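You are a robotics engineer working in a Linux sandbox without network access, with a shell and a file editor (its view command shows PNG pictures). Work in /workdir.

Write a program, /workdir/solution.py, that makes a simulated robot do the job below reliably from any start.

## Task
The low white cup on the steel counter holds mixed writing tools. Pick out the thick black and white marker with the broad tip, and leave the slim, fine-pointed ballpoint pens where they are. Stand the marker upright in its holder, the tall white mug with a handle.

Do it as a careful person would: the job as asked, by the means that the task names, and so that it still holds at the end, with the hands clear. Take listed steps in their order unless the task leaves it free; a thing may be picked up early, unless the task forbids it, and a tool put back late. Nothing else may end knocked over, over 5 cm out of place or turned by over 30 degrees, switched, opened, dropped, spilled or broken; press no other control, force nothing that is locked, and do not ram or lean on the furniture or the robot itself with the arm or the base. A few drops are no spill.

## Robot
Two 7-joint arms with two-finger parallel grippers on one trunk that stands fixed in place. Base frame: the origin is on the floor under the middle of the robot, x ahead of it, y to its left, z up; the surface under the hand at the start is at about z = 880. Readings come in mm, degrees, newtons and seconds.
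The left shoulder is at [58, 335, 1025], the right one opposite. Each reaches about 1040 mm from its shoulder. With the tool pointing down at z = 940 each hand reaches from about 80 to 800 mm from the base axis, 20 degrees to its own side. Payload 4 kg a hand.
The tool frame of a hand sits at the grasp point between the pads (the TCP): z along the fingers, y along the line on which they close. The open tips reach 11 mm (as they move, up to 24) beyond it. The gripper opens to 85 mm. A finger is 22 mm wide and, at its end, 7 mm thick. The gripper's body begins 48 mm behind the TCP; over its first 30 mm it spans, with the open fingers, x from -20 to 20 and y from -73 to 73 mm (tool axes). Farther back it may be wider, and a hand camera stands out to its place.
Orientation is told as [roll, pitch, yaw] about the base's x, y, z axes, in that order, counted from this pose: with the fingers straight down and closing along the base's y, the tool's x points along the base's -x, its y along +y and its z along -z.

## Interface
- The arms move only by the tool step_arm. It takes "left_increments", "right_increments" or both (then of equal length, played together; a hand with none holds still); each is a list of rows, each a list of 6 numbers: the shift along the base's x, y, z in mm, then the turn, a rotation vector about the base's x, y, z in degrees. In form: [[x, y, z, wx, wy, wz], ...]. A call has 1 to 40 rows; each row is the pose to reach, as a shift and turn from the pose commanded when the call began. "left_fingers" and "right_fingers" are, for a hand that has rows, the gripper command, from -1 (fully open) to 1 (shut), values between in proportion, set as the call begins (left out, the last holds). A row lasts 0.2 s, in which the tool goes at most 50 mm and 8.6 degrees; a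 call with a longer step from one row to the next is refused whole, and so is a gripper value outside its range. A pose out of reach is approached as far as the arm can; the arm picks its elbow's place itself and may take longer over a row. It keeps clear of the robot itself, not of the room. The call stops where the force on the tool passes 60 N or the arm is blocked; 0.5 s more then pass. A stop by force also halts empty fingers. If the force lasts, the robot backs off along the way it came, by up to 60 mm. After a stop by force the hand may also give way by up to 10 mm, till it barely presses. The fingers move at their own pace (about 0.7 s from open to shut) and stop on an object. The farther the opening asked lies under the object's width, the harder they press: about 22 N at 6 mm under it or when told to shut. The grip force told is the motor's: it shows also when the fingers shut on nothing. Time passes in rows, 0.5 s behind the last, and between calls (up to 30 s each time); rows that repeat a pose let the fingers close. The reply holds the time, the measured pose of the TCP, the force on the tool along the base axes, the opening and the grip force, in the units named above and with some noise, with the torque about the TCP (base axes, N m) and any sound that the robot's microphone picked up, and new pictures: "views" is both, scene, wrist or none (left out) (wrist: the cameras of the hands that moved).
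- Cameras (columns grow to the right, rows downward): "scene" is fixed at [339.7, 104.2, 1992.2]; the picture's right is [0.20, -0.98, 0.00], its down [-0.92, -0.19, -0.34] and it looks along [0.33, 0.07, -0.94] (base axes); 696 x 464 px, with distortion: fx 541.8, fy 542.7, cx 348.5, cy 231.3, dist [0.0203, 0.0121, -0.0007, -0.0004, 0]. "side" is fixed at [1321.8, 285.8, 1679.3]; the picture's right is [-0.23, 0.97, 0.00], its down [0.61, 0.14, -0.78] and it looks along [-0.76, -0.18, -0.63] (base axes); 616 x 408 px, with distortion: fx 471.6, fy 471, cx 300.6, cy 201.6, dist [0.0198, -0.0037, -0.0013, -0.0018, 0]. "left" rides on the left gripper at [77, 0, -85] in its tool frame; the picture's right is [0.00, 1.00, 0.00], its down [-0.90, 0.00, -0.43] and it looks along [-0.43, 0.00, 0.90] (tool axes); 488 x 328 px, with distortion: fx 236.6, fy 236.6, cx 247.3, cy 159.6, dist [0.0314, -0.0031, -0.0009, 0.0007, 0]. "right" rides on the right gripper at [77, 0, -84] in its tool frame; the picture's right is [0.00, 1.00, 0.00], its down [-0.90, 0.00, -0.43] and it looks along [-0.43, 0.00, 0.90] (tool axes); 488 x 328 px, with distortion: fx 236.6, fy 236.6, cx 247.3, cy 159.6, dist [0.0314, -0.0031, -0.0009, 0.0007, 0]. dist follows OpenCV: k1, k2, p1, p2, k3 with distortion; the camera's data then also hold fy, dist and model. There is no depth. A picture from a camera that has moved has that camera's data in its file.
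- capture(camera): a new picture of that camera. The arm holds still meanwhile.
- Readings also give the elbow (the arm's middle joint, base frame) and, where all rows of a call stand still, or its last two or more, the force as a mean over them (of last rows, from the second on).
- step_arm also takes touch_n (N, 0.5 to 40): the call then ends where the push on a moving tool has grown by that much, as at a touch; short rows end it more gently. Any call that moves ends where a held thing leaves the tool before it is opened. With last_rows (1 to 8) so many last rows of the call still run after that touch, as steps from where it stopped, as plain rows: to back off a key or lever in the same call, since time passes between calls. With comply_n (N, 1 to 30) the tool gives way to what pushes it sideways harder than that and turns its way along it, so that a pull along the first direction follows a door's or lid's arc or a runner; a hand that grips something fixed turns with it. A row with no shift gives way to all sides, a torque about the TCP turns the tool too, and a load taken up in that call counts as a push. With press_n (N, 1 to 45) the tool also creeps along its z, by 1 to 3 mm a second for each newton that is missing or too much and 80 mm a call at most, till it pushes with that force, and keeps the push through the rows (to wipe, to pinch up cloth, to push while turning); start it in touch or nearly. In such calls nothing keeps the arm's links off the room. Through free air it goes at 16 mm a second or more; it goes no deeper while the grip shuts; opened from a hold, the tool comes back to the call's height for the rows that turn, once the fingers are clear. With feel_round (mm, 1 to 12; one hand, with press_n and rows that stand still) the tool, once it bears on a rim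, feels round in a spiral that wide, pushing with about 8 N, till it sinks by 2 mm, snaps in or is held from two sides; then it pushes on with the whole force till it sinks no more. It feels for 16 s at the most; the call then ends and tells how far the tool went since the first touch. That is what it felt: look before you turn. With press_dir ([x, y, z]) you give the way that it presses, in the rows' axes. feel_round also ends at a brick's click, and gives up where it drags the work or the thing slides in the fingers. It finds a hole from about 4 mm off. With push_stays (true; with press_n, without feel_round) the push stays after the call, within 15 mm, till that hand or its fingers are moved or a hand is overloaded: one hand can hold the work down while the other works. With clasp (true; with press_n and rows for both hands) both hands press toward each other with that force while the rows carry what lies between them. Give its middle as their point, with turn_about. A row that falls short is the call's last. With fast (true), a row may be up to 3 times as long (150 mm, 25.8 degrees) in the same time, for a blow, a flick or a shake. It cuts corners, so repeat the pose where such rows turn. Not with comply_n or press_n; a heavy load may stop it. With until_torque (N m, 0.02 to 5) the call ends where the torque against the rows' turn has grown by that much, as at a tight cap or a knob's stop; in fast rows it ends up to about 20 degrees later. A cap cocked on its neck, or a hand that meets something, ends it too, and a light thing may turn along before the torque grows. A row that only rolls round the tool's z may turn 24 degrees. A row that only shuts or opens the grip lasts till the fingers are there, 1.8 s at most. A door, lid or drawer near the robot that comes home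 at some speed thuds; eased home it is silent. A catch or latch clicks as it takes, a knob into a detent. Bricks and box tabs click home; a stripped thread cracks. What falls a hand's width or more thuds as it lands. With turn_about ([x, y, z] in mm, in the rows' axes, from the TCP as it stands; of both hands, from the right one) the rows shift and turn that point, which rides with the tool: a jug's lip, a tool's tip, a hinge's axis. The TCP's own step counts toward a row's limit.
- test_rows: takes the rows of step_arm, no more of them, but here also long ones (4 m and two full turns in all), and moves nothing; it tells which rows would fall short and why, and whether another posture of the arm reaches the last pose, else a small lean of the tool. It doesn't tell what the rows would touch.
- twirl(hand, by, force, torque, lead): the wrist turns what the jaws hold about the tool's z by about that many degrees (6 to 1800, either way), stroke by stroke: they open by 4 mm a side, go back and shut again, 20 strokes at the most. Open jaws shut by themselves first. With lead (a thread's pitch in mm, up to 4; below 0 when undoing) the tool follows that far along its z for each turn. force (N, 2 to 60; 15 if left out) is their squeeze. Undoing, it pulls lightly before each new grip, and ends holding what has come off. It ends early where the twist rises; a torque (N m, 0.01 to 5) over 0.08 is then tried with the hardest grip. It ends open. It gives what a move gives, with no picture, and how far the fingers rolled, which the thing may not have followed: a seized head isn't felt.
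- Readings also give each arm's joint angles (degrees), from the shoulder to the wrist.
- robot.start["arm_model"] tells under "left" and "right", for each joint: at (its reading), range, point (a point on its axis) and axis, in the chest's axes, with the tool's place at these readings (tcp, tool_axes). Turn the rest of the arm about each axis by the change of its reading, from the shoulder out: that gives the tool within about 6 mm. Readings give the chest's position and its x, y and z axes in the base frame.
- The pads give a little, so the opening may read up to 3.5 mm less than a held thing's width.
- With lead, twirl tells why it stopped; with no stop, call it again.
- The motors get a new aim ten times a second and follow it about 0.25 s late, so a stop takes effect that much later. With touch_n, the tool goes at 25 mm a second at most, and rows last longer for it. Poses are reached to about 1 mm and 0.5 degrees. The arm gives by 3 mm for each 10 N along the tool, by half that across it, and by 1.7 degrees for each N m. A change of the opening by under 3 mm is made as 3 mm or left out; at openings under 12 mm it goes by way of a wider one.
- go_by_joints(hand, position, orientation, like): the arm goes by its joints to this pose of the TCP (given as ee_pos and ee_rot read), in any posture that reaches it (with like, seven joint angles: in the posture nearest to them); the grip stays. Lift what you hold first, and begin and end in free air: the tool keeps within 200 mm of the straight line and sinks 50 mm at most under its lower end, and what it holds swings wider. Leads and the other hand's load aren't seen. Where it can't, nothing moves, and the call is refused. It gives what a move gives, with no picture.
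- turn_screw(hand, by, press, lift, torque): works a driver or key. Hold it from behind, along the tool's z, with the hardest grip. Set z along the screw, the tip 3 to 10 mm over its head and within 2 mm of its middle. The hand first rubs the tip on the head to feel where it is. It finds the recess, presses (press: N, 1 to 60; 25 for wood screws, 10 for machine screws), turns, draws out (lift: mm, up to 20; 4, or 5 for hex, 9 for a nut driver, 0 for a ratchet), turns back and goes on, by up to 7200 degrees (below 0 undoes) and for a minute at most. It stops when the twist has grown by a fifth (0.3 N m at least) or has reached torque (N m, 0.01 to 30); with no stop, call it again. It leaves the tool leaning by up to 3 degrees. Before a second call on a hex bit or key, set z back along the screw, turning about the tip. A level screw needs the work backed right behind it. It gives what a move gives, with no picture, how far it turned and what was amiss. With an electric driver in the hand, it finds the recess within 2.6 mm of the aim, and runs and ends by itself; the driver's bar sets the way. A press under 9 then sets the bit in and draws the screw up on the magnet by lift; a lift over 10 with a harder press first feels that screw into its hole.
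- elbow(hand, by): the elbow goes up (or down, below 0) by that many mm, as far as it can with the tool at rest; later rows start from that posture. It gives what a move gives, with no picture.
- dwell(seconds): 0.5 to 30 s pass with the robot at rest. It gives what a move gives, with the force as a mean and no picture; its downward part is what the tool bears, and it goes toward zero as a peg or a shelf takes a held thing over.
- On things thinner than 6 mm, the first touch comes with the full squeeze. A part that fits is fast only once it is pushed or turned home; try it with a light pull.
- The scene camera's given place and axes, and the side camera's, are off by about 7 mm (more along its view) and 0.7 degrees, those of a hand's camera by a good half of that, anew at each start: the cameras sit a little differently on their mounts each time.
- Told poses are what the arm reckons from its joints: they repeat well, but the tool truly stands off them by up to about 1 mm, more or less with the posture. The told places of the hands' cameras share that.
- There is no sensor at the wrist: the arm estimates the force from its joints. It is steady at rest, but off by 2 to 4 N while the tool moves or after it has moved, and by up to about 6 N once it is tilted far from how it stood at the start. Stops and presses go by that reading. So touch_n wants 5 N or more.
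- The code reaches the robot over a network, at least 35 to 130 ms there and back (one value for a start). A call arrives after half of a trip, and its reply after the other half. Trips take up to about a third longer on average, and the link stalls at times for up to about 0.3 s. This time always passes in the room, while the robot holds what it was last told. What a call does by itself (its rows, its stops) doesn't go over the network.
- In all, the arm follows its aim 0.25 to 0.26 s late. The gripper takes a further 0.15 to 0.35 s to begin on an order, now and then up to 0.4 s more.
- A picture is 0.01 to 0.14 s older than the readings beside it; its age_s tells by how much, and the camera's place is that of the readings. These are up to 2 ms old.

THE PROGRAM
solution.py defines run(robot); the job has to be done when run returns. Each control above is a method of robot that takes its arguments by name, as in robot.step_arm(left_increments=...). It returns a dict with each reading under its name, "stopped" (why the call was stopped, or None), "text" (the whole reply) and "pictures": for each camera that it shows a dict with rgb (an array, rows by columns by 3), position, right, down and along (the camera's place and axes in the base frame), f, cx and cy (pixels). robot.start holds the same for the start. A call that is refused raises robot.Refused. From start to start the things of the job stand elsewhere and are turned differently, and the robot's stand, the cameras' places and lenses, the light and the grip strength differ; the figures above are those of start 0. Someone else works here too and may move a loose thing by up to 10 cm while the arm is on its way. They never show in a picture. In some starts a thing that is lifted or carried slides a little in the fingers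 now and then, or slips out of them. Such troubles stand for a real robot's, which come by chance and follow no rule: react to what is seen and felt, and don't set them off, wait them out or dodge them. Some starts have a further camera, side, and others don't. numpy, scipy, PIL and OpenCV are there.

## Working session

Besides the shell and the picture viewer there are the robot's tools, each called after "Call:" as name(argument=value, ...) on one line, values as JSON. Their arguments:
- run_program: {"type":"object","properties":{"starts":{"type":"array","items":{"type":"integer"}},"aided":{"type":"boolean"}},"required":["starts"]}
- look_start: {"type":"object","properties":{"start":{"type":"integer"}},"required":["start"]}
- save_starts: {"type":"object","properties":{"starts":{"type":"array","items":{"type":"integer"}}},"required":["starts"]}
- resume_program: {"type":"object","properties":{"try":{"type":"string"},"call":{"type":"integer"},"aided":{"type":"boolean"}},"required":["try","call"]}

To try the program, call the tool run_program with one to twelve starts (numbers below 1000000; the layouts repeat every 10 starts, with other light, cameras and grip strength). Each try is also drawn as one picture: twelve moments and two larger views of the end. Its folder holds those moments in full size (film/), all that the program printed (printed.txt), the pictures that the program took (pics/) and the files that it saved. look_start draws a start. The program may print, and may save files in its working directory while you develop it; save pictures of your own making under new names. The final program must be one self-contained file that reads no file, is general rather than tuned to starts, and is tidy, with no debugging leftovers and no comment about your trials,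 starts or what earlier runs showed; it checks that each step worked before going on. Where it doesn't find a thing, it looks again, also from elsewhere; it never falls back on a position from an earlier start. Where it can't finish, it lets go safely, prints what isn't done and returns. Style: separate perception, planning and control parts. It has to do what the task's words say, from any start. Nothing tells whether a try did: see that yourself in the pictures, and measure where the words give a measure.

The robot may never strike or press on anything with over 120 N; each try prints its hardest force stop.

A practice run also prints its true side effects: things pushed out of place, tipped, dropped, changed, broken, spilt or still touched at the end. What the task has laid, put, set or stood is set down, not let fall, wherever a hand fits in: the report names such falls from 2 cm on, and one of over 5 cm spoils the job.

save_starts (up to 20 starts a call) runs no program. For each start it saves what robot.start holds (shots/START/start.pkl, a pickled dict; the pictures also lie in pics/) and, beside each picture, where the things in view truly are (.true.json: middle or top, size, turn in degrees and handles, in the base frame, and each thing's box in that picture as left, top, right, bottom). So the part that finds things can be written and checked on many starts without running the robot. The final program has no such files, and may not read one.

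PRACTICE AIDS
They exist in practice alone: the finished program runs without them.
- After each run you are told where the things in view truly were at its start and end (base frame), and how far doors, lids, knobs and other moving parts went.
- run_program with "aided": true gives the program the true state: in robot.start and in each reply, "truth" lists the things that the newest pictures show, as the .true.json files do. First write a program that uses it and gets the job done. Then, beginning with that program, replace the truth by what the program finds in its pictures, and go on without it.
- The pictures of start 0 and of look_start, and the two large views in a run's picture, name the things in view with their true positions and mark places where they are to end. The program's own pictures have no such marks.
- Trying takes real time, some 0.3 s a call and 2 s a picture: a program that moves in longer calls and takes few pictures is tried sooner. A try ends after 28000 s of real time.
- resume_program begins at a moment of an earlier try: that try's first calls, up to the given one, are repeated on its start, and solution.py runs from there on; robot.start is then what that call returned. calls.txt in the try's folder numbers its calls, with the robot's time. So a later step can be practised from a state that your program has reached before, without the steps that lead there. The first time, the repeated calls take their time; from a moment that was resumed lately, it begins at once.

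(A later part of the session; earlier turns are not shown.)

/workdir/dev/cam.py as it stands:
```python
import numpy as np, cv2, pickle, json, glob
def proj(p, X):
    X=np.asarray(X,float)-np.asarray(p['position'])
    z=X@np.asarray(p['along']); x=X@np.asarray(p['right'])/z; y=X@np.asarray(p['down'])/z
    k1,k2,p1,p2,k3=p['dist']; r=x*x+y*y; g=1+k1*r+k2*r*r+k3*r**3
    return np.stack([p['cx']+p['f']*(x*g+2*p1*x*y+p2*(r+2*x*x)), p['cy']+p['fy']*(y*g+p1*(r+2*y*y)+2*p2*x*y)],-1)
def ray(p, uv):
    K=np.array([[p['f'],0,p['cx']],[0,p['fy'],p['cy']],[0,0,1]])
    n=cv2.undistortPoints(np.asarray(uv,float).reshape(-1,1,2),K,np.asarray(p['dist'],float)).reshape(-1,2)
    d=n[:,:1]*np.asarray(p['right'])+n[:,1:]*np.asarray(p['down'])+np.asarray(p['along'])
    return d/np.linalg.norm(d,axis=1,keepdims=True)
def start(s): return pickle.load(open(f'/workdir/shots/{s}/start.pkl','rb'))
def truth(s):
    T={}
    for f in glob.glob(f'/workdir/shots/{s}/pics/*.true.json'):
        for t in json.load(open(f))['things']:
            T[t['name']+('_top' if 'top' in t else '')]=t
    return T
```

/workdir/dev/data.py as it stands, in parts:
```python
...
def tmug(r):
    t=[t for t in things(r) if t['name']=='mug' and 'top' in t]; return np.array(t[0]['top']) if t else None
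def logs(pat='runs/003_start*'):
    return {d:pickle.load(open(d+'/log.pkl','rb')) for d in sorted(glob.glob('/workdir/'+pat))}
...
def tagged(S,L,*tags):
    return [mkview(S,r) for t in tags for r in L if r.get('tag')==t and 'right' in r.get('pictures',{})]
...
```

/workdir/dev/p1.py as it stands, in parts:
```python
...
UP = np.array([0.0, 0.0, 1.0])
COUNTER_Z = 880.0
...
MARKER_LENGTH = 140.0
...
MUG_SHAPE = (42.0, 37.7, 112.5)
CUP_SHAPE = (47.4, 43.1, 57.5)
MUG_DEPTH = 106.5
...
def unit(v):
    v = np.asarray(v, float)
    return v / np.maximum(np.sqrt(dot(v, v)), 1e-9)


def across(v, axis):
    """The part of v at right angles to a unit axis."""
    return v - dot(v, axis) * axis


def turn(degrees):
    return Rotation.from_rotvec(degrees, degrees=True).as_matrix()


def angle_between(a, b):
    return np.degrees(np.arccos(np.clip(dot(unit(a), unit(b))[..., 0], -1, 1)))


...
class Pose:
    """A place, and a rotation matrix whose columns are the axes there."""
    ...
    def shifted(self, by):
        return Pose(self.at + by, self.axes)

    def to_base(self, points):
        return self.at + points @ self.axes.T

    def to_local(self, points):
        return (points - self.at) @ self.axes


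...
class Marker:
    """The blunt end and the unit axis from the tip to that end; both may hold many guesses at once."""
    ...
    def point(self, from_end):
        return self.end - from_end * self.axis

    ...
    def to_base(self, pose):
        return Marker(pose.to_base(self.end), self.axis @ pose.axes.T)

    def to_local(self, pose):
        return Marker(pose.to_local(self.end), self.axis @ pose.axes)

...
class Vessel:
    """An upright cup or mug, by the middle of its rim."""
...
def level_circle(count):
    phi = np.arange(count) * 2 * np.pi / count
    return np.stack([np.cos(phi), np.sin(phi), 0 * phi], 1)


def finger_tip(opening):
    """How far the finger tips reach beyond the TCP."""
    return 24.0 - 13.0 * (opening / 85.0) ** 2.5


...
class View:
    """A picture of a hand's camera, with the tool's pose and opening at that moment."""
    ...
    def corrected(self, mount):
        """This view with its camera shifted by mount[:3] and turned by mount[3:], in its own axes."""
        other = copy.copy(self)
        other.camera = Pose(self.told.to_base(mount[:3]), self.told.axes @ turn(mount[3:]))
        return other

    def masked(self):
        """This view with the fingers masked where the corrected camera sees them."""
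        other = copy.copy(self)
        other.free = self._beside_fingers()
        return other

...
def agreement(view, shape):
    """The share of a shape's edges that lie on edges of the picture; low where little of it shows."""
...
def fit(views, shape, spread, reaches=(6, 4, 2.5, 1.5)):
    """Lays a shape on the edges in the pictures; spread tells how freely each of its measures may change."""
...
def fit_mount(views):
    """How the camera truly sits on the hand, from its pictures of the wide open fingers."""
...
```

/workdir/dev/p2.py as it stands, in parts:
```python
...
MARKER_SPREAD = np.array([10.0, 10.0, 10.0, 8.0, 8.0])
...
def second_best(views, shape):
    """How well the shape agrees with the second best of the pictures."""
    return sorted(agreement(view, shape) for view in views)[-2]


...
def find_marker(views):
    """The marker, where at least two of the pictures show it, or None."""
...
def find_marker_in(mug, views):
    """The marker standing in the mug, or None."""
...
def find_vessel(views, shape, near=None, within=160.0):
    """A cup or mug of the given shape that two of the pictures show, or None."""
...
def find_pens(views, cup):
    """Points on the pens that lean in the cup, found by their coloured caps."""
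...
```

```bash
cd /workdir/dev; python -c "
import cam; r=cam.start(0); print(r['arm_model']['right']['range'])"
cat > p3.py <<'E'


# ================================ Planning ================================

SHOULDER = np.array([58.0, -335.0, 1025.0])
WRIST_TO_TCP, WRIST_REACH = 309.5, 727.0
TOOL_DOWN = np.diag([-1.0, 1.0, -1.0])
LOOK_TILT = 40.0
SURVEY_Z, CARRY_Z = 1180.0, 1150.0
WIDE_OPENING, PICK_OPENING, RELEASE_OPENING = 85.0, 38.0, 29.0
APPROACH = 70.0


def bearing_of(point):
    """The level direction from the working arm's shoulder to a point, as an angle."""
    return np.degrees(np.arctan2(point[1] - SHOULDER[1], point[0] - SHOULDER[0]))


def level(heading):
    return np.array([np.cos(np.radians(heading)), np.sin(np.radians(heading)), 0.0])


def frame(z, toward_x):
    y = unit(np.cross(z, toward_x))
    return np.stack([np.cross(y, z), y, z], axis=1)


def looking(at, heading):
    """The tool tilted toward a heading, its camera on top."""
    tilt = np.radians(LOOK_TILT)
    return Pose(np.array(at, float), frame(np.sin(tilt) * level(heading) - np.cos(tilt) * UP, UP))


def stretch(pose):
    """How far the wrist is from the shoulder."""
    return np.linalg.norm(pose.at - WRIST_TO_TCP * pose.axes[:, 2] - SHOULDER)


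def within_reach(pose):
    """The pose, drawn level toward the shoulder as far as the arm needs."""
    while stretch(pose) > WRIST_REACH - 5:
        pose = pose.shifted(-5 * level(bearing_of(pose.at)))
    return pose


def survey_poses():
    """Overlapping places to look from: along the middle of the counter, then nearer, then farther."""
    lanes = ((570, (-300, -190, -80, 30, 140)), (440, (110, 0, -110, -220, -330, -440)),
             (700, (-440, -330, -220, -110, 0, 110)))
    return [within_reach(looking((x, y, SURVEY_Z), 0)) for x, ys in lanes for y in ys]


def poses_to_see(target, height, distance, spread):
    """Two poses whose camera sees a point from either side."""
    headings = bearing_of(target) + np.array([-spread, spread])
    return [within_reach(looking(np.r_[target[:2], height] - distance * level(h), h)) for h in headings]


def between(a, b, share):
    rotation = Rotation.from_matrix(b.axes @ a.axes.T).as_rotvec(degrees=True)
    return Pose(a.at + share * (b.at - a.at), turn(share * rotation) @ a.axes)


def tool_boxes(opening):
    """Low and high corners of boxes around fingers, links, body and camera, on the tool's +y side."""
    half, tip = opening / 2, finger_tip(opening)
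    return np.array([[(-11, half, tip - 14), (11, half + 8, tip)],
                     [(-12, half, tip - 38), (12, half + 15, tip - 14)],
                     [(-20, half, -48), (20, half + 35, tip - 36)],
                     [(-20, 0, -78), (20, 73, -48)],
                     [(-42, 0, -310), (42, 50, -78)],
                     [(20, 0, -118), (102, 40, -72)]], float)


def clearance(pose, opening, obstacles):
    """The least distance from the hand to any of the points."""
    local = pose.to_local(obstacles)
    local[:, 1] = np.abs(local[:, 1])
    boxes = tool_boxes(opening)[:, :, None]
    outside = np.maximum(np.maximum(boxes[:, 0] - local, local - boxes[:, 1]), 0)
    return np.sqrt(np.min(np.sum(outside ** 2, axis=-1), initial=1e6))


def headroom(pose, opening):
    """The height of the hand's lowest corner over the counter."""
    boxes = tool_boxes(opening)
    slope = pose.axes[2] * [1, -np.sign(pose.axes[2, 1]), 1]
    return pose.at[2] + np.min(boxes * slope, axis=1).sum(1).min() - COUNTER_Z


def wall_points(vessel):
    heights = np.arange(0, vessel.rim[2] - COUNTER_Z, 12)[:, None, None]
    wall = vessel.rim + vessel.outer * level_circle(60) - heights * UP
    return np.r_[wall.reshape(-1, 3), vessel.rim + vessel.inner * level_circle(60)]


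def mug_points(mug):
    """The mug's wall, and every place where its handle may be."""
    sweep = [mug.rim + radius * level_circle(60) - drop * UP for radius, drop in ((58, 10), (72, 18), (82, 45))]
    return np.concatenate([wall_points(mug)] + sweep)


def standing(held, tip, heading):
    """The tool pose that holds the marker upright with its tip at a point, the fingers along a heading."""
    in_tool = frame(held.axis, np.array([0.0, 0.0, 1.0]))
    axes = frame(UP, level(heading)) @ in_tool.T
    return Pose(tip - axes @ held.point(MARKER_LENGTH), axes)


def set_down_pose(held, mug, heading):
    """The tip on the middle of the mug's floor, or as near over it as the hand's room allows."""
    pose = standing(held, mug.rim - MUG_DEPTH * UP - 2 * level(heading), heading)
    while clearance(pose, RELEASE_OPENING, wall_points(mug)) < 2.5:
        pose = pose.shifted(UP)
    return pose


@dataclass
class Grasp:
    """A way to take the marker. The tool's z is slant off the marker's axis and rolled round it from
    straight above; side tells whether the camera is toward the blunt end (1) or the tip (-1). The
    marker crosses the tool's z at depth beyond the TCP, from_end down its length."""
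    slant: float
    roll: float
    side: int
    depth: float
    from_end: float

    def held(self):
        slant = np.radians(self.slant)
        axis = np.array([self.side * np.sin(slant), 0.0, -np.cos(slant)])
        return Marker(np.array([0.0, 0.0, self.depth]) + self.from_end * axis, axis)

    def pose(self, marker):
        held = self.held()
        above = unit(across(UP - 0.01 * level(bearing_of(marker.end)), marker.axis))
        outward = turn(self.roll * marker.axis) @ above
        axes = frame(marker.axis, -outward) @ frame(held.axis, np.array([0.0, 0.0, 1.0])).T
        return Pose(marker.end - axes @ held.end, axes)

    def way_in(self, marker):
        """Above the approach's start, at its start, and at the marker."""
        pose = self.pose(marker)
        start = pose.shifted(-APPROACH * pose.axes[:, 2])
        return within_reach(start.shifted(np.maximum(1070 - start.at[2], 0) * UP)), start, pose

    def way_out(self, marker):
        """Just off whatever the marker rests on, and clear above it."""
        pose = self.pose(marker)
        clear = pose.shifted(30 * marker.axis + (1020 - marker.point(MARKER_LENGTH)[2] - 30 * marker.axis[2]) * UP)
        return pose.shifted(8 * marker.axis + 25 * UP), within_reach(clear)


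def plan_grasps(marker, obstacles, mug):
    """The grasps that are in reach, clear of everything and let the marker be stood in the mug; best first."""
    rated = []
    for slant, side, depth in itertools.product((40, 50, 60, 70, 80), (1, -1), (0, 8, 15, 19, 22)):
        from_end = 24.0 if slant <= 50 else 18.0
        held = Grasp(slant, 0, side, depth, from_end).held()
        hover = held.to_base(set_down_pose(held, mug, 0)).point(MARKER_LENGTH)[2] - (mug.rim[2] - MUG_DEPTH)
        for roll in np.arange(-150, 151, 7.5) if hover < 12 else ():
            grasp = Grasp(slant, roll, side, depth, from_end)
            pose = grasp.pose(marker)
            if stretch(pose) > WRIST_REACH or min(headroom(pose, PICK_OPENING), headroom(pose, 15)) < 1:
                continue
            cost = ((slant - 40) / 10 + (1 - side) + depth / 8 + hover / 4 + abs(roll) / 60
                    + max(stretch(pose) - WRIST_REACH + 25, 0) / 15)
            rated.append((cost, grasp))
    rated.sort(key=lambda item: item[0])
    for margin in (7, 3):
        for _, grasp in rated:
            above, start, pose = grasp.way_in(marker)
            path = [(above, WIDE_OPENING), (start, WIDE_OPENING)]
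            path += [(between(pose, start, share), PICK_OPENING) for share in (0, 0.25, 0.5, 0.75)]
            path += [(between(pose, grasp.way_out(marker)[1], share), PICK_OPENING) for share in (0.2, 0.4)]
            if all(clearance(*step, obstacles) > margin for step in path):
                yield grasp


def stands_in(marker, mug):
    low, high = sorted((marker.end, marker.point(MARKER_LENGTH)), key=lambda end: end[2])
    return (np.linalg.norm((low - mug.rim)[:2]) < mug.outer and low[2] < mug.rim[2] - MUG_DEPTH + 20
            and angle_between(high - low, UP) < 35)
E
cat > p4.py <<'E'


# ================================= Control =================================

# Most mm and degrees to a row.
BRISK, STEADY, SLOW = (40.0, 8.0), (22.0, 5.0), (5.0, 2.0)


class Setback(Exception):
    """A step didn't work, and the job has to be taken up again by looking."""


class Hand:
    def __init__(self, robot, side):
        self.robot, self.side, self.reading = robot, side, robot.start
        self.mount = np.zeros(6)

    @property
    def pose(self):
        rotation = Rotation.from_euler("xyz", self.reading[f"{self.side}_ee_rot"], degrees=True)
        return Pose(np.array(self.reading[f"{self.side}_ee_pos"], float), rotation.as_matrix() @ TOOL_DOWN)

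    @property
    def opening(self):
        return self.reading[f"{self.side}_grip_width"]

    def _row(self, goal):
        pose = self.pose
        return np.r_[goal.at - pose.at, Rotation.from_matrix(goal.axes @ pose.axes.T).as_rotvec(degrees=True)]

    def _step(self, rows, **options):
        self.reading = self.robot.step_arm(**{f"{self.side}_increments": np.array(rows).tolist()}, **options)

    def reaches(self, *poses):
        reply = self.robot.test_rows(**{f"{self.side}_increments": [self._row(pose).tolist() for pose in poses]})
        return "fall short" not in reply["text"]

    def move(self, goal, pace=STEADY, **options):
        """Goes straight to a pose, easing in and out, and tells whether it got there unhindered."""
        for _ in range(4):
            row = self._row(goal)
            steps = max(np.linalg.norm(row[:3]) / pace[0], np.linalg.norm(row[3:]) / pace[1])
            speeds = np.r_[0.3, 0.7, np.ones(max(int(np.ceil(steps)) - 2, 0)), 0.7, 0.3, 0]
            self._step(np.outer(np.cumsum(speeds) / speeds.sum(), row)[:40], **options)
            if self.reading["stopped"]:
                return False
            left = self._row(goal)
            if np.linalg.norm(left[:3]) < 3 and np.linalg.norm(left[3:]) < 2:
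                return True
        return False

    def go(self, goal, pace=STEADY, **options):
        if not self.move(goal, pace, **options):
            raise Setback(f"the {self.side} hand didn't get to its place: {self.reading['stopped'] or 'out of reach'}")

    def set_fingers(self, opening):
        self._step(np.zeros((4, 6)), **{f"{self.side}_fingers": 1 - 2 * opening / WIDE_OPENING})

    def look(self):
        self.reading = self.robot.capture(camera=self.side)
        return View(self.reading["pictures"][self.side], self.pose, self.opening).corrected(self.mount).masked()

    def look_from(self, pose, pace=BRISK):
        self.go(pose, pace)
        return self.look()

    def holds_marker(self):
        return 11 < self.opening < 25


class Job:
    def __init__(self, robot):
        self.hand, self.idle_hand = Hand(robot, "right"), Hand(robot, "left")
        self.mug = None
        self.held = None
        self.way_back = []

    def do(self):
        self.get_ready()
        for _ in range(5):
            try:
                if self.held is None:
                    marker = self.survey()
                    if stands_in(marker, self.mug):
                        return
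                    self.pick(marker)
                self.stand_in_mug()
                return
            except Setback as setback:
                print(f"Trying again: {setback}.")
                self.withdraw()
        raise Setback("the tries are used up")

    def get_ready(self):
        """Takes the idle hand out of the way, turns the working hand's camera outward and calibrates it."""
        idle = self.idle_hand.pose
        self.idle_hand.go(idle.shifted(np.maximum([0, 430, 1130] - idle.at, 0) * [0, 1, 1]), BRISK)
        first = survey_poses()[0]
        unwinding = -90 * np.sign(self.hand.reading["right_joint angles"][-1])
        halfway = Pose(np.r_[(self.hand.pose.at[:2] + first.at[:2]) / 2, SURVEY_Z], turn(unwinding * UP) @ TOOL_DOWN)
        self.hand.go(halfway, BRISK, right_fingers=-1)
        views = [self.hand.look(), self.hand.look_from(first)]
        self.hand.mount = fit_mount(views)

    def survey(self, with_marker=True):
        """Looks over the counter until it has seen the mug and, if asked, the marker."""
        views, mug, marker = [], None, None
        for pose in survey_poses():
            if not self.hand.reaches(pose):
                continue
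            views = views[-2:] + [self.hand.look_from(pose, BRISK if with_marker else STEADY)]
            if len(views) < 2:
                continue
            if mug is None and (mug := find_vessel(views, MUG_SHAPE)):
                self.mug = mug
                marker = marker or (find_marker_in(mug, views) if with_marker else None)
            if with_marker and marker is None:
                marker = find_marker(views)
            if mug and (marker or not with_marker):
                return marker
        raise Setback(f"the {'marker' if mug else 'mug'} wasn't found")

    def pick(self, seen):
        middle = seen.point(MARKER_LENGTH / 2)
        views = [self.hand.look_from(pose) for pose in poses_to_see(middle, 1070, 95, 30)]
        marker = find_marker(views)
        if marker is None:
            raise Setback("the marker isn't where it was seen")
        obstacles = mug_points(self.mug)
        if cup := find_vessel(views, CUP_SHAPE, near=marker.point(MARKER_LENGTH / 2)):
            obstacles = np.r_[obstacles, wall_points(cup), find_pens(views, cup)]
        grasps = itertools.islice(plan_grasps(marker, obstacles, self.mug), 30)
        grasp = next((g for g in grasps if self.hand.reaches(*g.way_in(marker), *g.way_out(marker))), None)
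        if grasp is None:
            raise Setback("the hand can't get at the marker")
        note("grasp", grasp, marker, cup)

        above, start, _ = grasp.way_in(marker)
        self.hand.go(above)
        self.way_back = [above]
        marker = self.check_marker(marker, views, self.hand.look_from(start, STEADY))
        self.way_back = [start, above]
        self.hand.set_fingers(PICK_OPENING)
        self.hand.go(grasp.way_in(marker)[1], SLOW)
        self.hand.go(grasp.pose(marker), SLOW, touch_n=8)
        marker = self.check_marker(marker, views, self.hand.look())
        self.hand.go(grasp.pose(marker).shifted(1.0 * UP), SLOW)
        self.hand.set_fingers(27)
        self.hand.set_fingers(0)
        if not self.hand.holds_marker():
            self.hand.set_fingers(PICK_OPENING)
            raise Setback("the fingers shut on something other than the marker")
        note("shut", self.hand.look())
        self.held, self.way_back = grasp.held(), []
        loose, clear = grasp.way_out(marker)
        self.hand.go(loose, SLOW)
        self.hand.go(clear)
        note("lifted", self.hand.look())
        self.check_grip()

    @staticmethod
    def check_marker(marker, views, view):
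        """Adds a closer picture to the views and refines the marker's place, if it is still there."""
        views.append(view)
        refined = fit(views, marker, MARKER_SPREAD)
        note("refined", refined, [agreement(v, refined) for v in views])
        if min(agreement(v, refined) for v in views) < 0.45:
            raise Setback("the marker has moved")
        return refined

    def check_grip(self):
        if not self.hand.holds_marker():
            self.held = None
            raise Setback("the marker slipped out of the fingers")

    def carry(self, place, heading, tip_height=42.0):
        tip = np.r_[place[:2], self.mug.rim[2] + tip_height]
        self.hand.move(within_reach(standing(self.held, tip, heading)))
        self.check_grip()

    def find_mug_closely(self, heading):
        views = []
        for back, aside in ((135, 35), (80, -15)):
            self.carry(self.mug.rim - back * level(heading) + aside * level(heading + 90), heading)
            views.append(self.hand.look())
        return find_vessel(views, MUG_SHAPE, near=self.mug.rim)

    def stand_in_mug(self):
        for _ in range(3):
            heading, expected = bearing_of(self.mug.rim), self.mug.rim
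            mug = self.find_mug_closely(heading)
            note("mug", mug)
            if mug is None:
                self.survey(with_marker=False)
                continue
            self.mug = mug
            if np.linalg.norm(mug.rim - expected) < 30:
                break
        else:
            raise Setback("the mug isn't where it was seen")

        self.carry(self.mug.rim, heading)
        self.way_back = [self.hand.pose]
        self.hand.move(set_down_pose(self.held, self.mug, heading).shifted(50 * UP), SLOW, touch_n=6)
        self.check_grip()
        view = self.hand.look()
        mug = fit([view], self.mug, np.array([5.0, 5.0, 1.0]))
        note("in", mug, agreement(view, mug), self.hand.reading["stopped"])
        if self.held.to_base(self.hand.pose).point(MARKER_LENGTH)[2] > mug.rim[2] - 20 or agreement(view, mug) < 0.35:
            raise Setback("the marker didn't enter the mug")
        self.mug = mug
        down = set_down_pose(self.held, self.mug, heading)
        self.hand.move(down.shifted(-5 * UP), (3.0, 2.0), touch_n=5)
        note("down", down.at, self.hand.pose.at, self.hand.reading["stopped"])
        self.hand.set_fingers(RELEASE_OPENING)
        self.held = None
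        pose = self.hand.pose
        self.hand.go(pose.shifted(50 * UP - 20 * level(heading)), SLOW)
        self.way_back = []
        self.hand.go(pose.shifted(120 * UP - 80 * level(heading)), right_fingers=-1)
        views = [self.hand.look_from(pose) for pose in poses_to_see(self.mug.rim, 1125, 105, 25)]
        self.mug = find_vessel(views, MUG_SHAPE, near=self.mug.rim) or self.mug
        marker = find_marker_in(self.mug, views)
        note("end", marker, marker and second_best(views, marker))
        if marker is None or not stands_in(marker, self.mug):
            raise Setback("the marker isn't seen standing in the mug")

    def withdraw(self):
        """Backs out the way the hand came and rises clear of the things on the counter."""
        for pose in self.way_back:
            self.hand.move(pose)
        self.way_back = []
        pose = self.hand.pose
        self.hand.move(within_reach(pose.shifted(max(1120 - pose.at[2], 0) * UP)))
        if self.held is None or not self.hand.holds_marker():
            self.held = None
            self.hand.set_fingers(WIDE_OPENING)


def run(robot):
    job = Job(robot)
    try:
        job.do()
        print("Done: the marker stands in the mug.")
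    except (Setback, robot.Refused) as trouble:
        print(f"Not done: the marker isn't standing in the mug, because {trouble}.")
E
cat > dbg.py <<'E'


# ---- development logging ----
import pickle as _pickle, time as _time
_LOG, _NOTES = [], []
def note(*a):
    def f(x):
        if isinstance(x, Marker): return f"Marker({x.point(70).round(1)}, yaw {np.degrees(np.arctan2(x.axis[1], x.axis[0])):.1f} el {np.degrees(np.arcsin(x.axis[2])):.1f})"
        if isinstance(x, View): return "view"
        if isinstance(x, Vessel): return f"Vessel({x.rim.round(1)})"
        if isinstance(x, (list, np.ndarray)): return str(np.round(x, 2))
        if isinstance(x, float): return f"{x:.2f}"
        return str(x)[:110]
    _NOTES.append(f"[{len(_LOG) - 1}] " + " ".join(f(x) for x in a))
    if _LOG: _LOG[-1]["tag"] = a[0]
class _Spy:
    def __init__(s, robot): s._r = robot
    def __getattr__(s, n):
        f = getattr(s._r, n)
        if n in ("start", "Refused") or not callable(f): return f
        def g(**k):
            r = f(**k)
            if n != "test_rows": _LOG.append(dict(r, call=n, args=k))
            elif "fall short" in r["text"]: _NOTES.append("test_rows: " + r["text"][:200])
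            return r
        return g
_run = run
def run(robot):
    _LOG.append(robot.start)
    try: _run(_Spy(robot))
    finally:
        _pickle.dump(_LOG, open("log.pkl", "wb")); open("notes.txt", "w").write("\n".join(_NOTES) + "\n")
E
cat > build.sh <<'E'
#!/bin/sh
cd /workdir/dev; cat p1.py p2.py p3.py p4.py dbg.py > sol.py; [ -n "$1" ] && cat "$1" >> sol.py; cp sol.py ../solution.py
E
./build.sh; cat > t.py <<'E'
import sys; sys.path.insert(0,'/workdir/dev')
import sol as S, time, itertools
from data import *; from mont import *
MM=pickle.load(open('mounts.pkl','rb'))
for d,L in list(logs().items())[:7]:
    m=MM[d]; V=[v.corrected(m).masked() for v in tagged(S,L,'look1','look2')]
    k=S.find_marker(V); cup=S.find_vessel(V,S.CUP_SHAPE,k.point(70)); mug=S.Vessel(tmug(L[0])+[0,0,106.5],42,37.7)
    pens=S.find_pens(V,cup); ob=np.r_[S.mug_points(mug),S.wall_points(cup),pens]
    t=time.time(); g=next(S.plan_grasps(k,ob,mug)); p=g.pose(k)
    print(g,round(time.time()-t,1),np.array([S.stretch(q) for q in g.way_in(k)+g.way_out(k)]),S.clearance(p,38,S.wall_points(cup)).round(),S.clearance(p,38,pens).round(),S.headroom(p,38).round(),S.set_down_pose(g.held(),mug,0).at-mug.rim)
print([q.at for q in g.way_in(k)+g.way_out(k)]); print([q.at for q in S.survey_poses()])
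E
python t.py
```

```text
[[-175.0, 175.0], [-126.0, 126.0], [-175.0, 175.0], [2.0, 145.0], [-175.0, 175.0], [-117.0, 117.0], [-175.0, 175.0]]
Grasp(slant=40, roll=np.float64(37.5), side=1, depth=0, from_end=24.0) 0.3 [670.63 649.74 669.56 673.95 694.52] 7.0 49.0 47.0 [-2.   0.   9.5]
Grasp(slant=40, roll=np.float64(45.0), side=1, depth=0, from_end=24.0) 0.3 [686.19 665.54 693.66 696.3  711.98] 8.0 53.0 46.0 [-2.   0.   9.5]
Grasp(slant=40, roll=np.float64(37.5), side=1, depth=0, from_end=24.0) 0.3 [670.15 649.41 669.21 673.61 694.03] 7.0 53.0 48.0 [-2.   0.   9.5]
Grasp(slant=40, roll=np.float64(45.0), side=1, depth=0, from_end=24.0) 0.3 [687.72 667.75 695.22 697.99 713.52] 8.0 51.0 48.0 [-2.   0.   9.5]
Grasp(slant=40, roll=np.float64(37.5), side=1, depth=0, from_end=24.0) 0.3 [693.11 673.12 693.46 697.3  716.19] 8.0 51.0 48.0 [-2.   0.   9.5]
Grasp(slant=40, roll=np.float64(45.0), side=1, depth=0, from_end=24.0) 0.3 [682.62 662.66 689.91 693.57 711.24] 8.0 49.0 48.0 [-2.   0.   9.5]
Grasp(slant=40, roll=np.float64(37.5), side=1, depth=0, from_end=24.0) 0.3 [692.35 673.22 693.45 697.35 715.35] 7.0 51.0 50.0 [-2.   0.   9.5]
[array([ 754.24,   70.98, 1070.  ]), array([ 754.24,   70.98, 1022.05]), array([788.52,  93.18, 965.19]), array([786.77,  86.38, 994.03]), array([ 781.98,   67.68, 1075.7 ])]
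[array([ 570., -300., 1180.]), array([ 570., -190., 1180.]), array([ 570.,  -80., 1180.]), array([ 570.,   30., 1180.]), array([ 570.,  140., 1180.]), array([ 440.,  110., 1180.]), array([ 440.,    0., 1180.]), array([ 440., -110., 1180.]), array([ 440., -220., 1180.]), array([ 440., -330., 1180.]), array([ 440., -440., 1180.]), array([ 700., -440., 1180.]), array([ 700., -330., 1180.]), array([ 700., -220., 1180.]), array([ 700., -110., 1180.]), array([ 700.,    0., 1180.]), array([ 679.45,   95.76, 1180.  ])]
```

Call:
run_program(starts=[4,9,10,6], aided=true)

```text
start 4: the program crashed; ended at 8 s after 3 calls; force stops 0; side effects: none; picture: runs/004_start4/film.png
truly, at the start (base frame, mm): board marker middle [797.0, 134.0, 938.0], turned -103.0 degrees; mug top [674.0, -248.0, 886.0], turned 96.0 degrees; dish cloth middle [489.0, -300.0, 898.0], its own corners [[386.0, -255.0, 881.0], [458.0, -299.0, 881.0], [529.0, -291.0, 881.0], [501.0, -210.0, 881.0]], 27% lying open; calculator seven key middle [596.0, -43.0, 899.0], slid to -0.0 (shut 0.0, open 2.0); mug middle [672.0, -230.0, 936.0], turned 96.0 degrees; calculator four key middle [619.0, -48.0, 899.0], slid to -0.0 (shut 0.0, open 2.0); calculator eight key middle [601.0, -19.0, 899.0], slid to -0.0 (shut 0.0, open 2.0); calculator one key middle [642.0, -53.0, 899.0], slid to -0.0 (shut 0.0, open 2.0); calculator five key middle [624.0, -24.0, 899.0], slid to -0.0 (shut 0.0, open 2.0); calculator nine key middle [606.0, 4.0, 899.0], slid to -0.0 (shut 0.0, open 2.0); calculator middle [615.0, -10.0, 890.0], turned 78.0 degrees; calculator two key middle [647.0, -29.0, 899.0], slid to -0.0 (shut 0.0, open 2.0); calculator clear key middle [665.0, -58.0, 899.0], slid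 to -0.0 (shut 0.0, open 2.0); calculator six key middle [629.0, -1.0, 899.0], slid to -0.0 (shut 0.0, open 2.0); calculator times key middle [611.0, 28.0, 899.0], slid to -0.0 (shut 0.0, open 2.0); calculator zero key middle [670.0, -34.0, 899.0], slid to -0.0 (shut 0.0, open 2.0)
truly, at the end (base frame, mm): board marker middle [797.0, 134.0, 938.0], turned -103.0 degrees; mug top [674.0, -248.0, 886.0], turned 96.0 degrees; tissue box middle [385.0, 568.0, 924.0], turned -86.0 degrees; dish cloth middle [489.0, -300.0, 898.0], its own corners [[386.0, -255.0, 881.0], [458.0, -299.0, 881.0], [529.0, -291.0, 881.0], [501.0, -210.0, 881.0]], 27% lying open; mug middle [672.0, -230.0, 936.0], turned 96.0 degrees; ballpoint pen middle [515.0, 453.0, 885.0], turned 2.0 degrees; calculator seven key middle [596.0, -43.0, 899.0], slid to -0.0 (shut 0.0, open 2.0); order book cover middle [555.0, 565.0, 889.0], turned to -0.0 degrees (shut 0.0, open 170.0); calculator four key middle [619.0, -48.0, 899.0], slid to -0.0 (shut 0.0, open 2.0); order book middle [555.0, 565.0, 884.0], turned -85.0 degrees; calculator one key middle [642.0, -53.0, 899.0], slid to -0.0 (shut 0.0, open 2.0); calculator eight key middle [601.0, -19.0, 899.0], slid to -0.0 (shut 0.0, open 2.0); calculator clear key middle [665.0, -58.0, 899.0], slid to -0.0 (shut 0.0, open 2.0); calculator five key middle [624.0, -24.0, 899.0], slid to -0.0 (shut 0.0, open 2.0); calculator two key middle [647.0, -29.0, 899.0], slid to -0.0 (shut 0.0, open 2.0); dish cloth middle [403.0, -478.0, 897.0], its own corners [[413.0, -377.0, 891.0], [433.0, -494.0, 881.0], [363.0, -589.0, 881.0], [343.0, -377.0, 881.0]], 34% lying open
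truly, parts that move: calculator seven key slides from 0 (shut) to 2 (open) mm: -0 at the start, -0 to -0 on the way, -0 at the end; calculator four key slides from 0 (shut) to 2 (open) mm: -0 at the start, -0 to -0 on the way, -0 at the end; calculator eight key slides from 0 (shut) to 2 (open) mm: -0 at the start, -0 to -0 on the way, -0 at the end; calculator one key slides from 0 (shut) to 2 (open) mm: -0 at the start, -0 to -0 on the way, -0 at the end; calculator five key slides from 0 (shut) to 2 (open) mm: -0 at the start, -0 to -0 on the way, -0 at the end; calculator nine key slides from 0 (shut) to 2 (open) mm: -0 at the start, -0 to -0 on the way, -0 at the end; calculator two key slides from 0 (shut) to 2 (open) mm: -0 at the start, -0 to -0 on the way, -0 at the end; calculator clear key slides from 0 (shut) to 2 (open) mm: -0 at the start, -0 to -0 on the way, -0 at the end
Traceback (most recent call last):
  File "solution.py", line 1014, in run
    try: _run(_Spy(robot))
         ~~~~^^^^^^^^^^^^^
  File "solution.py", line 981, in run
    job.do()
    ~~~~~~^^
  File "solution.py", line 817, in do
    self.get_ready()
    ~~~~~~~~~~~~~~^^
  File "solution.py", line 840, in get_ready
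    views = [self.hand.look(), self.hand.look_from(first)]
             ~~~~~~~~~~~~~~^^
  File "solution.py", line 799, in look
    return View(self.reading["pictures"][self.side], self.pose, self.opening).corrected(self.mount).masked()
                                                     ^^^^^^^^^
  File "solution.py", line 758, in pose
    rotation = Rotation.from_euler("xyz", self.reading[f"{self.side}_ee_rot"], degrees=True)
                                          ~~~~~~~~~~~~^^^^^^^^^^^^^^^^^^^^^^^
KeyError: 'right_ee_rot'

start 9: the program crashed; ended at 9 s after 3 calls; force stops 0; side effects: none; picture: runs/004_start9/film.png
truly, at the start (base frame, mm): board marker middle [847.0, 134.0, 938.0], turned -103.0 degrees; mug top [782.0, -328.0, 886.0], turned -6.0 degrees; dish cloth middle [539.0, -300.0, 898.0], its own corners [[436.0, -255.0, 881.0], [508.0, -299.0, 881.0], [579.0, -291.0, 881.0], [551.0, -210.0, 881.0]], 27% lying open; dish cloth middle [453.0, -478.0, 897.0], its own corners [[463.0, -377.0, 891.0], [483.0, -494.0, 881.0], [413.0, -589.0, 881.0], [393.0, -377.0, 881.0]], 34% lying open; calculator seven key middle [646.0, -43.0, 899.0], slid to -0.0 (shut 0.0, open 2.0); calculator four key middle [669.0, -48.0, 899.0], slid to -0.0 (shut 0.0, open 2.0); calculator eight key middle [651.0, -19.0, 899.0], slid to -0.0 (shut 0.0, open 2.0); calculator five key middle [674.0, -24.0, 899.0], slid to -0.0 (shut 0.0, open 2.0); calculator one key middle [692.0, -53.0, 899.0], slid to -0.0 (shut 0.0, open 2.0); calculator nine key middle [656.0, 4.0, 899.0], slid to -0.0 (shut 0.0, open 2.0); calculator middle [665.0, -10.0, 890.0], turned 78.0 degrees; calculator times key middle [661.0, 28.0, 899.0], slid to -0.0 (shut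 0.0, open 2.0); calculator two key middle [697.0, -29.0, 899.0], slid to -0.0 (shut 0.0, open 2.0); calculator six key middle [679.0, -1.0, 899.0], slid to -0.0 (shut 0.0, open 2.0); ballpoint pen middle [629.0, 239.0, 885.0], turned -32.0 degrees; calculator clear key middle [715.0, -58.0, 899.0], slid to -0.0 (shut 0.0, open 2.0)
truly, at the end (base frame, mm): board marker middle [847.0, 134.0, 938.0], turned -103.0 degrees; mug top [782.0, -328.0, 886.0], turned -6.0 degrees; dish cloth middle [539.0, -300.0, 898.0], its own corners [[436.0, -255.0, 881.0], [508.0, -299.0, 881.0], [579.0, -291.0, 881.0], [551.0, -210.0, 881.0]], 27% lying open; tissue box middle [435.0, 568.0, 924.0], turned -86.0 degrees; ballpoint pen middle [565.0, 453.0, 885.0], turned 2.0 degrees; dish cloth middle [453.0, -478.0, 897.0], its own corners [[463.0, -377.0, 891.0], [483.0, -494.0, 881.0], [413.0, -589.0, 881.0], [393.0, -377.0, 881.0]], 34% lying open; tissue box middle [445.0, 705.0, 924.0], turned -87.0 degrees; calculator seven key middle [646.0, -43.0, 899.0], slid to -0.0 (shut 0.0, open 2.0); order book cover middle [605.0, 565.0, 889.0], turned to -0.0 degrees (shut 0.0, open 170.0); calculator four key middle [669.0, -48.0, 899.0], slid to -0.0 (shut 0.0, open 2.0); order book middle [605.0, 565.0, 884.0], turned -85.0 degrees; mug middle [800.0, -330.0, 936.0], turned -6.0 degrees; calculator eight key middle [651.0, -19.0, 899.0], slid to -0.0 (shut 0.0, open 2.0); calculator one key middle [692.0, -53.0, 899.0], slid to -0.0 (shut 0.0, open 2.0); calculator five key middle [674.0, -24.0, 899.0], slid to -0.0 (shut 0.0, open 2.0); calculator clear key middle [715.0, -58.0, 899.0], slid to -0.0 (shut 0.0, open 2.0)
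truly, parts that move: calculator seven key slides from 0 (shut) to 2 (open) mm: -0 at the start, -0 to -0 on the way, -0 at the end; calculator four key slides from 0 (shut) to 2 (open) mm: -0 at the start, -0 to -0 on the way, -0 at the end; calculator eight key slides from 0 (shut) to 2 (open) mm: -0 at the start, -0 to -0 on the way, -0 at the end; calculator five key slides from 0 (shut) to 2 (open) mm: -0 at the start, -0 to -0 on the way, -0 at the end; calculator one key slides from 0 (shut) to 2 (open) mm: -0 at the start, -0 to -0 on the way, -0 at the end; calculator nine key slides from 0 (shut) to 2 (open) mm: -0 at the start, -0 to -0 on the way, -0 at the end; calculator times key slides from 0 (shut) to 2 (open) mm: -0 at the start, -0 to -0 on the way, -0 at the end; calculator two key slides from 0 (shut) to 2 (open) mm: -0 at the start, -0 to -0 on the way, -0 at the end
Traceback (most recent call last):
  File "solution.py", line 1014, in run
    try: _run(_Spy(robot))
         ~~~~^^^^^^^^^^^^^
  File "solution.py", line 981, in run
    job.do()
    ~~~~~~^^
  File "solution.py", line 817, in do
    self.get_ready()
    ~~~~~~~~~~~~~~^^
  File "solution.py", line 840, in get_ready
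    views = [self.hand.look(), self.hand.look_from(first)]
             ~~~~~~~~~~~~~~^^
  File "solution.py", line 799, in look
    return View(self.reading["pictures"][self.side], self.pose, self.opening).corrected(self.mount).masked()
                                                     ^^^^^^^^^
  File "solution.py", line 758, in pose
    rotation = Rotation.from_euler("xyz", self.reading[f"{self.side}_ee_rot"], degrees=True)
                                          ~~~~~~~~~~~~^^^^^^^^^^^^^^^^^^^^^^^
KeyError: 'right_ee_rot'

start 10: the program crashed; ended at 9 s after 3 calls; force stops 0; side effects: none; picture: runs/004_start10/film.png
truly, at the start (base frame, mm): board marker middle [797.0, 84.0, 938.0], turned -103.0 degrees; mug top [646.0, -359.0, 886.0], turned 88.0 degrees; dish cloth middle [489.0, -350.0, 898.0], its own corners [[386.0, -305.0, 881.0], [458.0, -349.0, 881.0], [529.0, -341.0, 881.0], [501.0, -260.0, 881.0]], 27% lying open; ballpoint pen middle [579.0, 189.0, 885.0], turned -32.0 degrees; mug middle [647.0, -340.0, 936.0], turned 88.0 degrees; calculator seven key middle [596.0, -93.0, 899.0], slid to -0.0 (shut 0.0, open 2.0); calculator times key middle [611.0, -22.0, 899.0], slid to -0.0 (shut 0.0, open 2.0); calculator nine key middle [606.0, -46.0, 899.0], slid to -0.0 (shut 0.0, open 2.0); calculator four key middle [619.0, -98.0, 899.0], slid to -0.0 (shut 0.0, open 2.0); dish cloth middle [403.0, -528.0, 897.0], its own corners [[413.0, -426.0, 891.0], [434.0, -544.0, 881.0], [363.0, -639.0, 881.0], [343.0, -427.0, 881.0]], 34% lying open; calculator eight key middle [601.0, -69.0, 899.0], slid to -0.0 (shut 0.0, open 2.0); calculator minus key middle [634.0, -27.0, 899.0], slid to -0.0 (shut 0.0, open 2.0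); calculator one key middle [642.0, -102.0, 899.0], slid to -0.0 (shut 0.0, open 2.0); calculator five key middle [624.0, -74.0, 899.0], slid to -0.0 (shut 0.0, open 2.0); calculator middle [615.0, -60.0, 890.0], turned 78.0 degrees; calculator six key middle [629.0, -51.0, 899.0], slid to -0.0 (shut 0.0, open 2.0)
truly, at the end (base frame, mm): board marker middle [797.0, 84.0, 938.0], turned -103.0 degrees; mug top [646.0, -359.0, 886.0], turned 88.0 degrees; tissue box middle [385.0, 518.0, 924.0], turned -86.0 degrees; dish cloth middle [489.0, -350.0, 898.0], its own corners [[386.0, -305.0, 881.0], [458.0, -349.0, 881.0], [529.0, -341.0, 881.0], [501.0, -260.0, 881.0]], 27% lying open; ballpoint pen middle [515.0, 404.0, 885.0], turned 2.0 degrees; mug middle [647.0, -340.0, 936.0], turned 88.0 degrees; tissue box middle [395.0, 655.0, 924.0], turned -87.0 degrees; order book cover middle [555.0, 515.0, 889.0], turned to -0.0 degrees (shut 0.0, open 170.0); order book middle [555.0, 515.0, 884.0], turned -85.0 degrees; calculator seven key middle [596.0, -93.0, 899.0], slid to -0.0 (shut 0.0, open 2.0); calculator four key middle [619.0, -98.0, 899.0], slid to -0.0 (shut 0.0, open 2.0); calculator one key middle [642.0, -102.0, 899.0], slid to -0.0 (shut 0.0, open 2.0); calculator eight key middle [601.0, -69.0, 899.0], slid to -0.0 (shut 0.0, open 2.0); calculator five key middle [624.0, -74.0, 899.0], slid to -0.0 (shut 0.0, open 2.0); calculator clear key middle [665.0, -107.0, 899.0], slid to -0.0 (shut 0.0, open 2.0); calculator two key middle [647.0, -79.0, 899.0], slid to -0.0 (shut 0.0, open 2.0)
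truly, parts that move: calculator seven key slides from 0 (shut) to 2 (open) mm: -0 at the start, -0 to -0 on the way, -0 at the end; calculator times key slides from 0 (shut) to 2 (open) mm: -0 at the start, -0 to -0 on the way, -0 at the end; calculator nine key slides from 0 (shut) to 2 (open) mm: -0 at the start, -0 to -0 on the way, -0 at the end; calculator four key slides from 0 (shut) to 2 (open) mm: -0 at the start, -0 to -0 on the way, -0 at the end; calculator eight key slides from 0 (shut) to 2 (open) mm: -0 at the start, -0 to -0 on the way, -0 at the end; calculator minus key slides from 0 (shut) to 2 (open) mm: -0 at the start, -0 to -0 on the way, -0 at the end; calculator one key slides from 0 (shut) to 2 (open) mm: -0 at the start, -0 to -0 on the way, -0 at the end; calculator five key slides from 0 (shut) to 2 (open) mm: -0 at the start, -0 to -0 on the way, -0 at the end
Traceback (most recent call last):
  File "solution.py", line 1014, in run
    try: _run(_Spy(robot))
         ~~~~^^^^^^^^^^^^^
  File "solution.py", line 981, in run
    job.do()
    ~~~~~~^^
  File "solution.py", line 817, in do
    self.get_ready()
    ~~~~~~~~~~~~~~^^
  File "solution.py", line 840, in get_ready
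    views = [self.hand.look(), self.hand.look_from(first)]
             ~~~~~~~~~~~~~~^^
  File "solution.py", line 799, in look
    return View(self.reading["pictures"][self.side], self.pose, self.opening).corrected(self.mount).masked()
                                                     ^^^^^^^^^
  File "solution.py", line 758, in pose
    rotation = Rotation.from_euler("xyz", self.reading[f"{self.side}_ee_rot"], degrees=True)
                                          ~~~~~~~~~~~~^^^^^^^^^^^^^^^^^^^^^^^
KeyError: 'right_ee_rot'

start 6: the program crashed; ended at 8 s after 3 calls; force stops 0; side effects: none; picture: runs/004_start6/film.png
truly, at the start (base frame, mm): board marker middle [797.0, 184.0, 938.0], turned -103.0 degrees; mug top [731.0, -96.0, 886.0], turned -13.0 degrees; dish cloth middle [489.0, -250.0, 898.0], its own corners [[386.0, -205.0, 881.0], [458.0, -249.0, 881.0], [529.0, -241.0, 881.0], [501.0, -160.0, 881.0]], 27% lying open; calculator seven key middle [596.0, 7.0, 899.0], slid to -0.0 (shut 0.0, open 2.0); calculator four key middle [619.0, 2.0, 899.0], slid to -0.0 (shut 0.0, open 2.0); calculator eight key middle [601.0, 31.0, 899.0], slid to -0.0 (shut 0.0, open 2.0); calculator one key middle [642.0, -3.0, 899.0], slid to -0.0 (shut 0.0, open 2.0); calculator five key middle [624.0, 26.0, 899.0], slid to -0.0 (shut 0.0, open 2.0); calculator nine key middle [606.0, 54.0, 899.0], slid to -0.0 (shut 0.0, open 2.0); calculator middle [615.0, 40.0, 890.0], turned 78.0 degrees; calculator clear key middle [665.0, -8.0, 899.0], slid to -0.0 (shut 0.0, open 2.0); calculator two key middle [647.0, 21.0, 899.0], slid to -0.0 (shut 0.0, open 2.0); calculator six key middle [629.0, 49.0, 899.0], slid to -0.0 (shut 0.0, open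 2.0); mug middle [749.0, -100.0, 936.0], turned -13.0 degrees; dish cloth middle [403.0, -428.0, 897.0], its own corners [[413.0, -327.0, 891.0], [433.0, -444.0, 881.0], [363.0, -539.0, 881.0], [343.0, -327.0, 881.0]], 34% lying open; calculator times key middle [611.0, 78.0, 899.0], slid to -0.0 (shut 0.0, open 2.0)
truly, at the end (base frame, mm): board marker middle [797.0, 184.0, 938.0], turned -103.0 degrees; dish cloth middle [489.0, -250.0, 898.0], its own corners [[386.0, -205.0, 881.0], [458.0, -249.0, 881.0], [529.0, -241.0, 881.0], [501.0, -160.0, 881.0]], 27% lying open; tissue box middle [385.0, 618.0, 924.0], turned -86.0 degrees; ballpoint pen middle [515.0, 503.0, 885.0], turned 2.0 degrees; dish cloth middle [403.0, -428.0, 897.0], its own corners [[413.0, -327.0, 891.0], [433.0, -444.0, 881.0], [363.0, -539.0, 881.0], [343.0, -327.0, 881.0]], 34% lying open; mug middle [749.0, -100.0, 936.0], turned -13.0 degrees; calculator seven key middle [596.0, 7.0, 899.0], slid to -0.0 (shut 0.0, open 2.0); calculator four key middle [619.0, 2.0, 899.0], slid to -0.0 (shut 0.0, open 2.0); calculator one key middle [642.0, -3.0, 899.0], slid to -0.0 (shut 0.0, open 2.0); calculator clear key middle [665.0, -8.0, 899.0], slid to -0.0 (shut 0.0, open 2.0); calculator eight key middle [601.0, 31.0, 899.0], slid to -0.0 (shut 0.0, open 2.0); order book cover middle [555.0, 615.0, 889.0], turned to -0.0 degrees (shut 0.0, open 170.0); ballpoint pen middle [579.0, 289.0, 885.0], turned -32.0 degrees; calculator five key middle [624.0, 26.0, 899.0], slid to -0.0 (shut 0.0, open 2.0); order book middle [555.0, 615.0, 884.0], turned -85.0 degrees; calculator two key middle [647.0, 21.0, 899.0], slid to -0.0 (shut 0.0, open 2.0)
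truly, parts that move: calculator seven key slides from 0 (shut) to 2 (open) mm: -0 at the start, -0 to -0 on the way, -0 at the end; calculator four key slides from 0 (shut) to 2 (open) mm: -0 at the start, -0 to -0 on the way, -0 at the end; calculator eight key slides from 0 (shut) to 2 (open) mm: -0 at the start, -0 to -0 on the way, -0 at the end; calculator one key slides from 0 (shut) to 2 (open) mm: -0 at the start, -0 to -0 on the way, -0 at the end; calculator five key slides from 0 (shut) to 2 (open) mm: -0 at the start, -0 to -0 on the way, -0 at the end; calculator nine key slides from 0 (shut) to 2 (open) mm: -0 at the start, -0 to -0 on the way, -0 at the end; calculator clear key slides from 0 (shut) to 2 (open) mm: -0 at the start, -0 to -0 on the way, -0 at the end; calculator two key slides from 0 (shut) to 2 (open) mm: -0 at the start, -0 to -0 on the way, -0 at the end
Traceback (most recent call last):
  File "solution.py", line 1014, in run
    try: _run(_Spy(robot))
         ~~~~^^^^^^^^^^^^^
  File "solution.py", line 981, in run
    job.do()
    ~~~~~~^^
  File "solution.py", line 817, in do
    self.get_ready()
    ~~~~~~~~~~~~~~^^
  File "solution.py", line 840, in get_ready
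    views = [self.hand.look(), self.hand.look_from(first)]
             ~~~~~~~~~~~~~~^^
  File "solution.py", line 799, in look
    return View(self.reading["pictures"][self.side], self.pose, self.opening).corrected(self.mount).masked()
                                                     ^^^^^^^^^
  File "solution.py", line 758, in pose
    rotation = Rotation.from_euler("xyz", self.reading[f"{self.side}_ee_rot"], degrees=True)
                                          ~~~~~~~~~~~~^^^^^^^^^^^^^^^^^^^^^^^
KeyError: 'right_ee_rot'
```

```bash
cd /workdir/dev; python - <<'E'
s=open('p4.py').read()
s=s.replace("        self.reading = self.robot.capture(camera=self.side)\n","        self._step(np.zeros((1, 6)), views=\"wrist\")\n")
open('p4.py','w').write(s)
E
./build.sh; python -m pyflakes sol.py 2>&1 | head; rm -rf ../runs/004_*
```

```text
python3.13: No module named pyflakes
```

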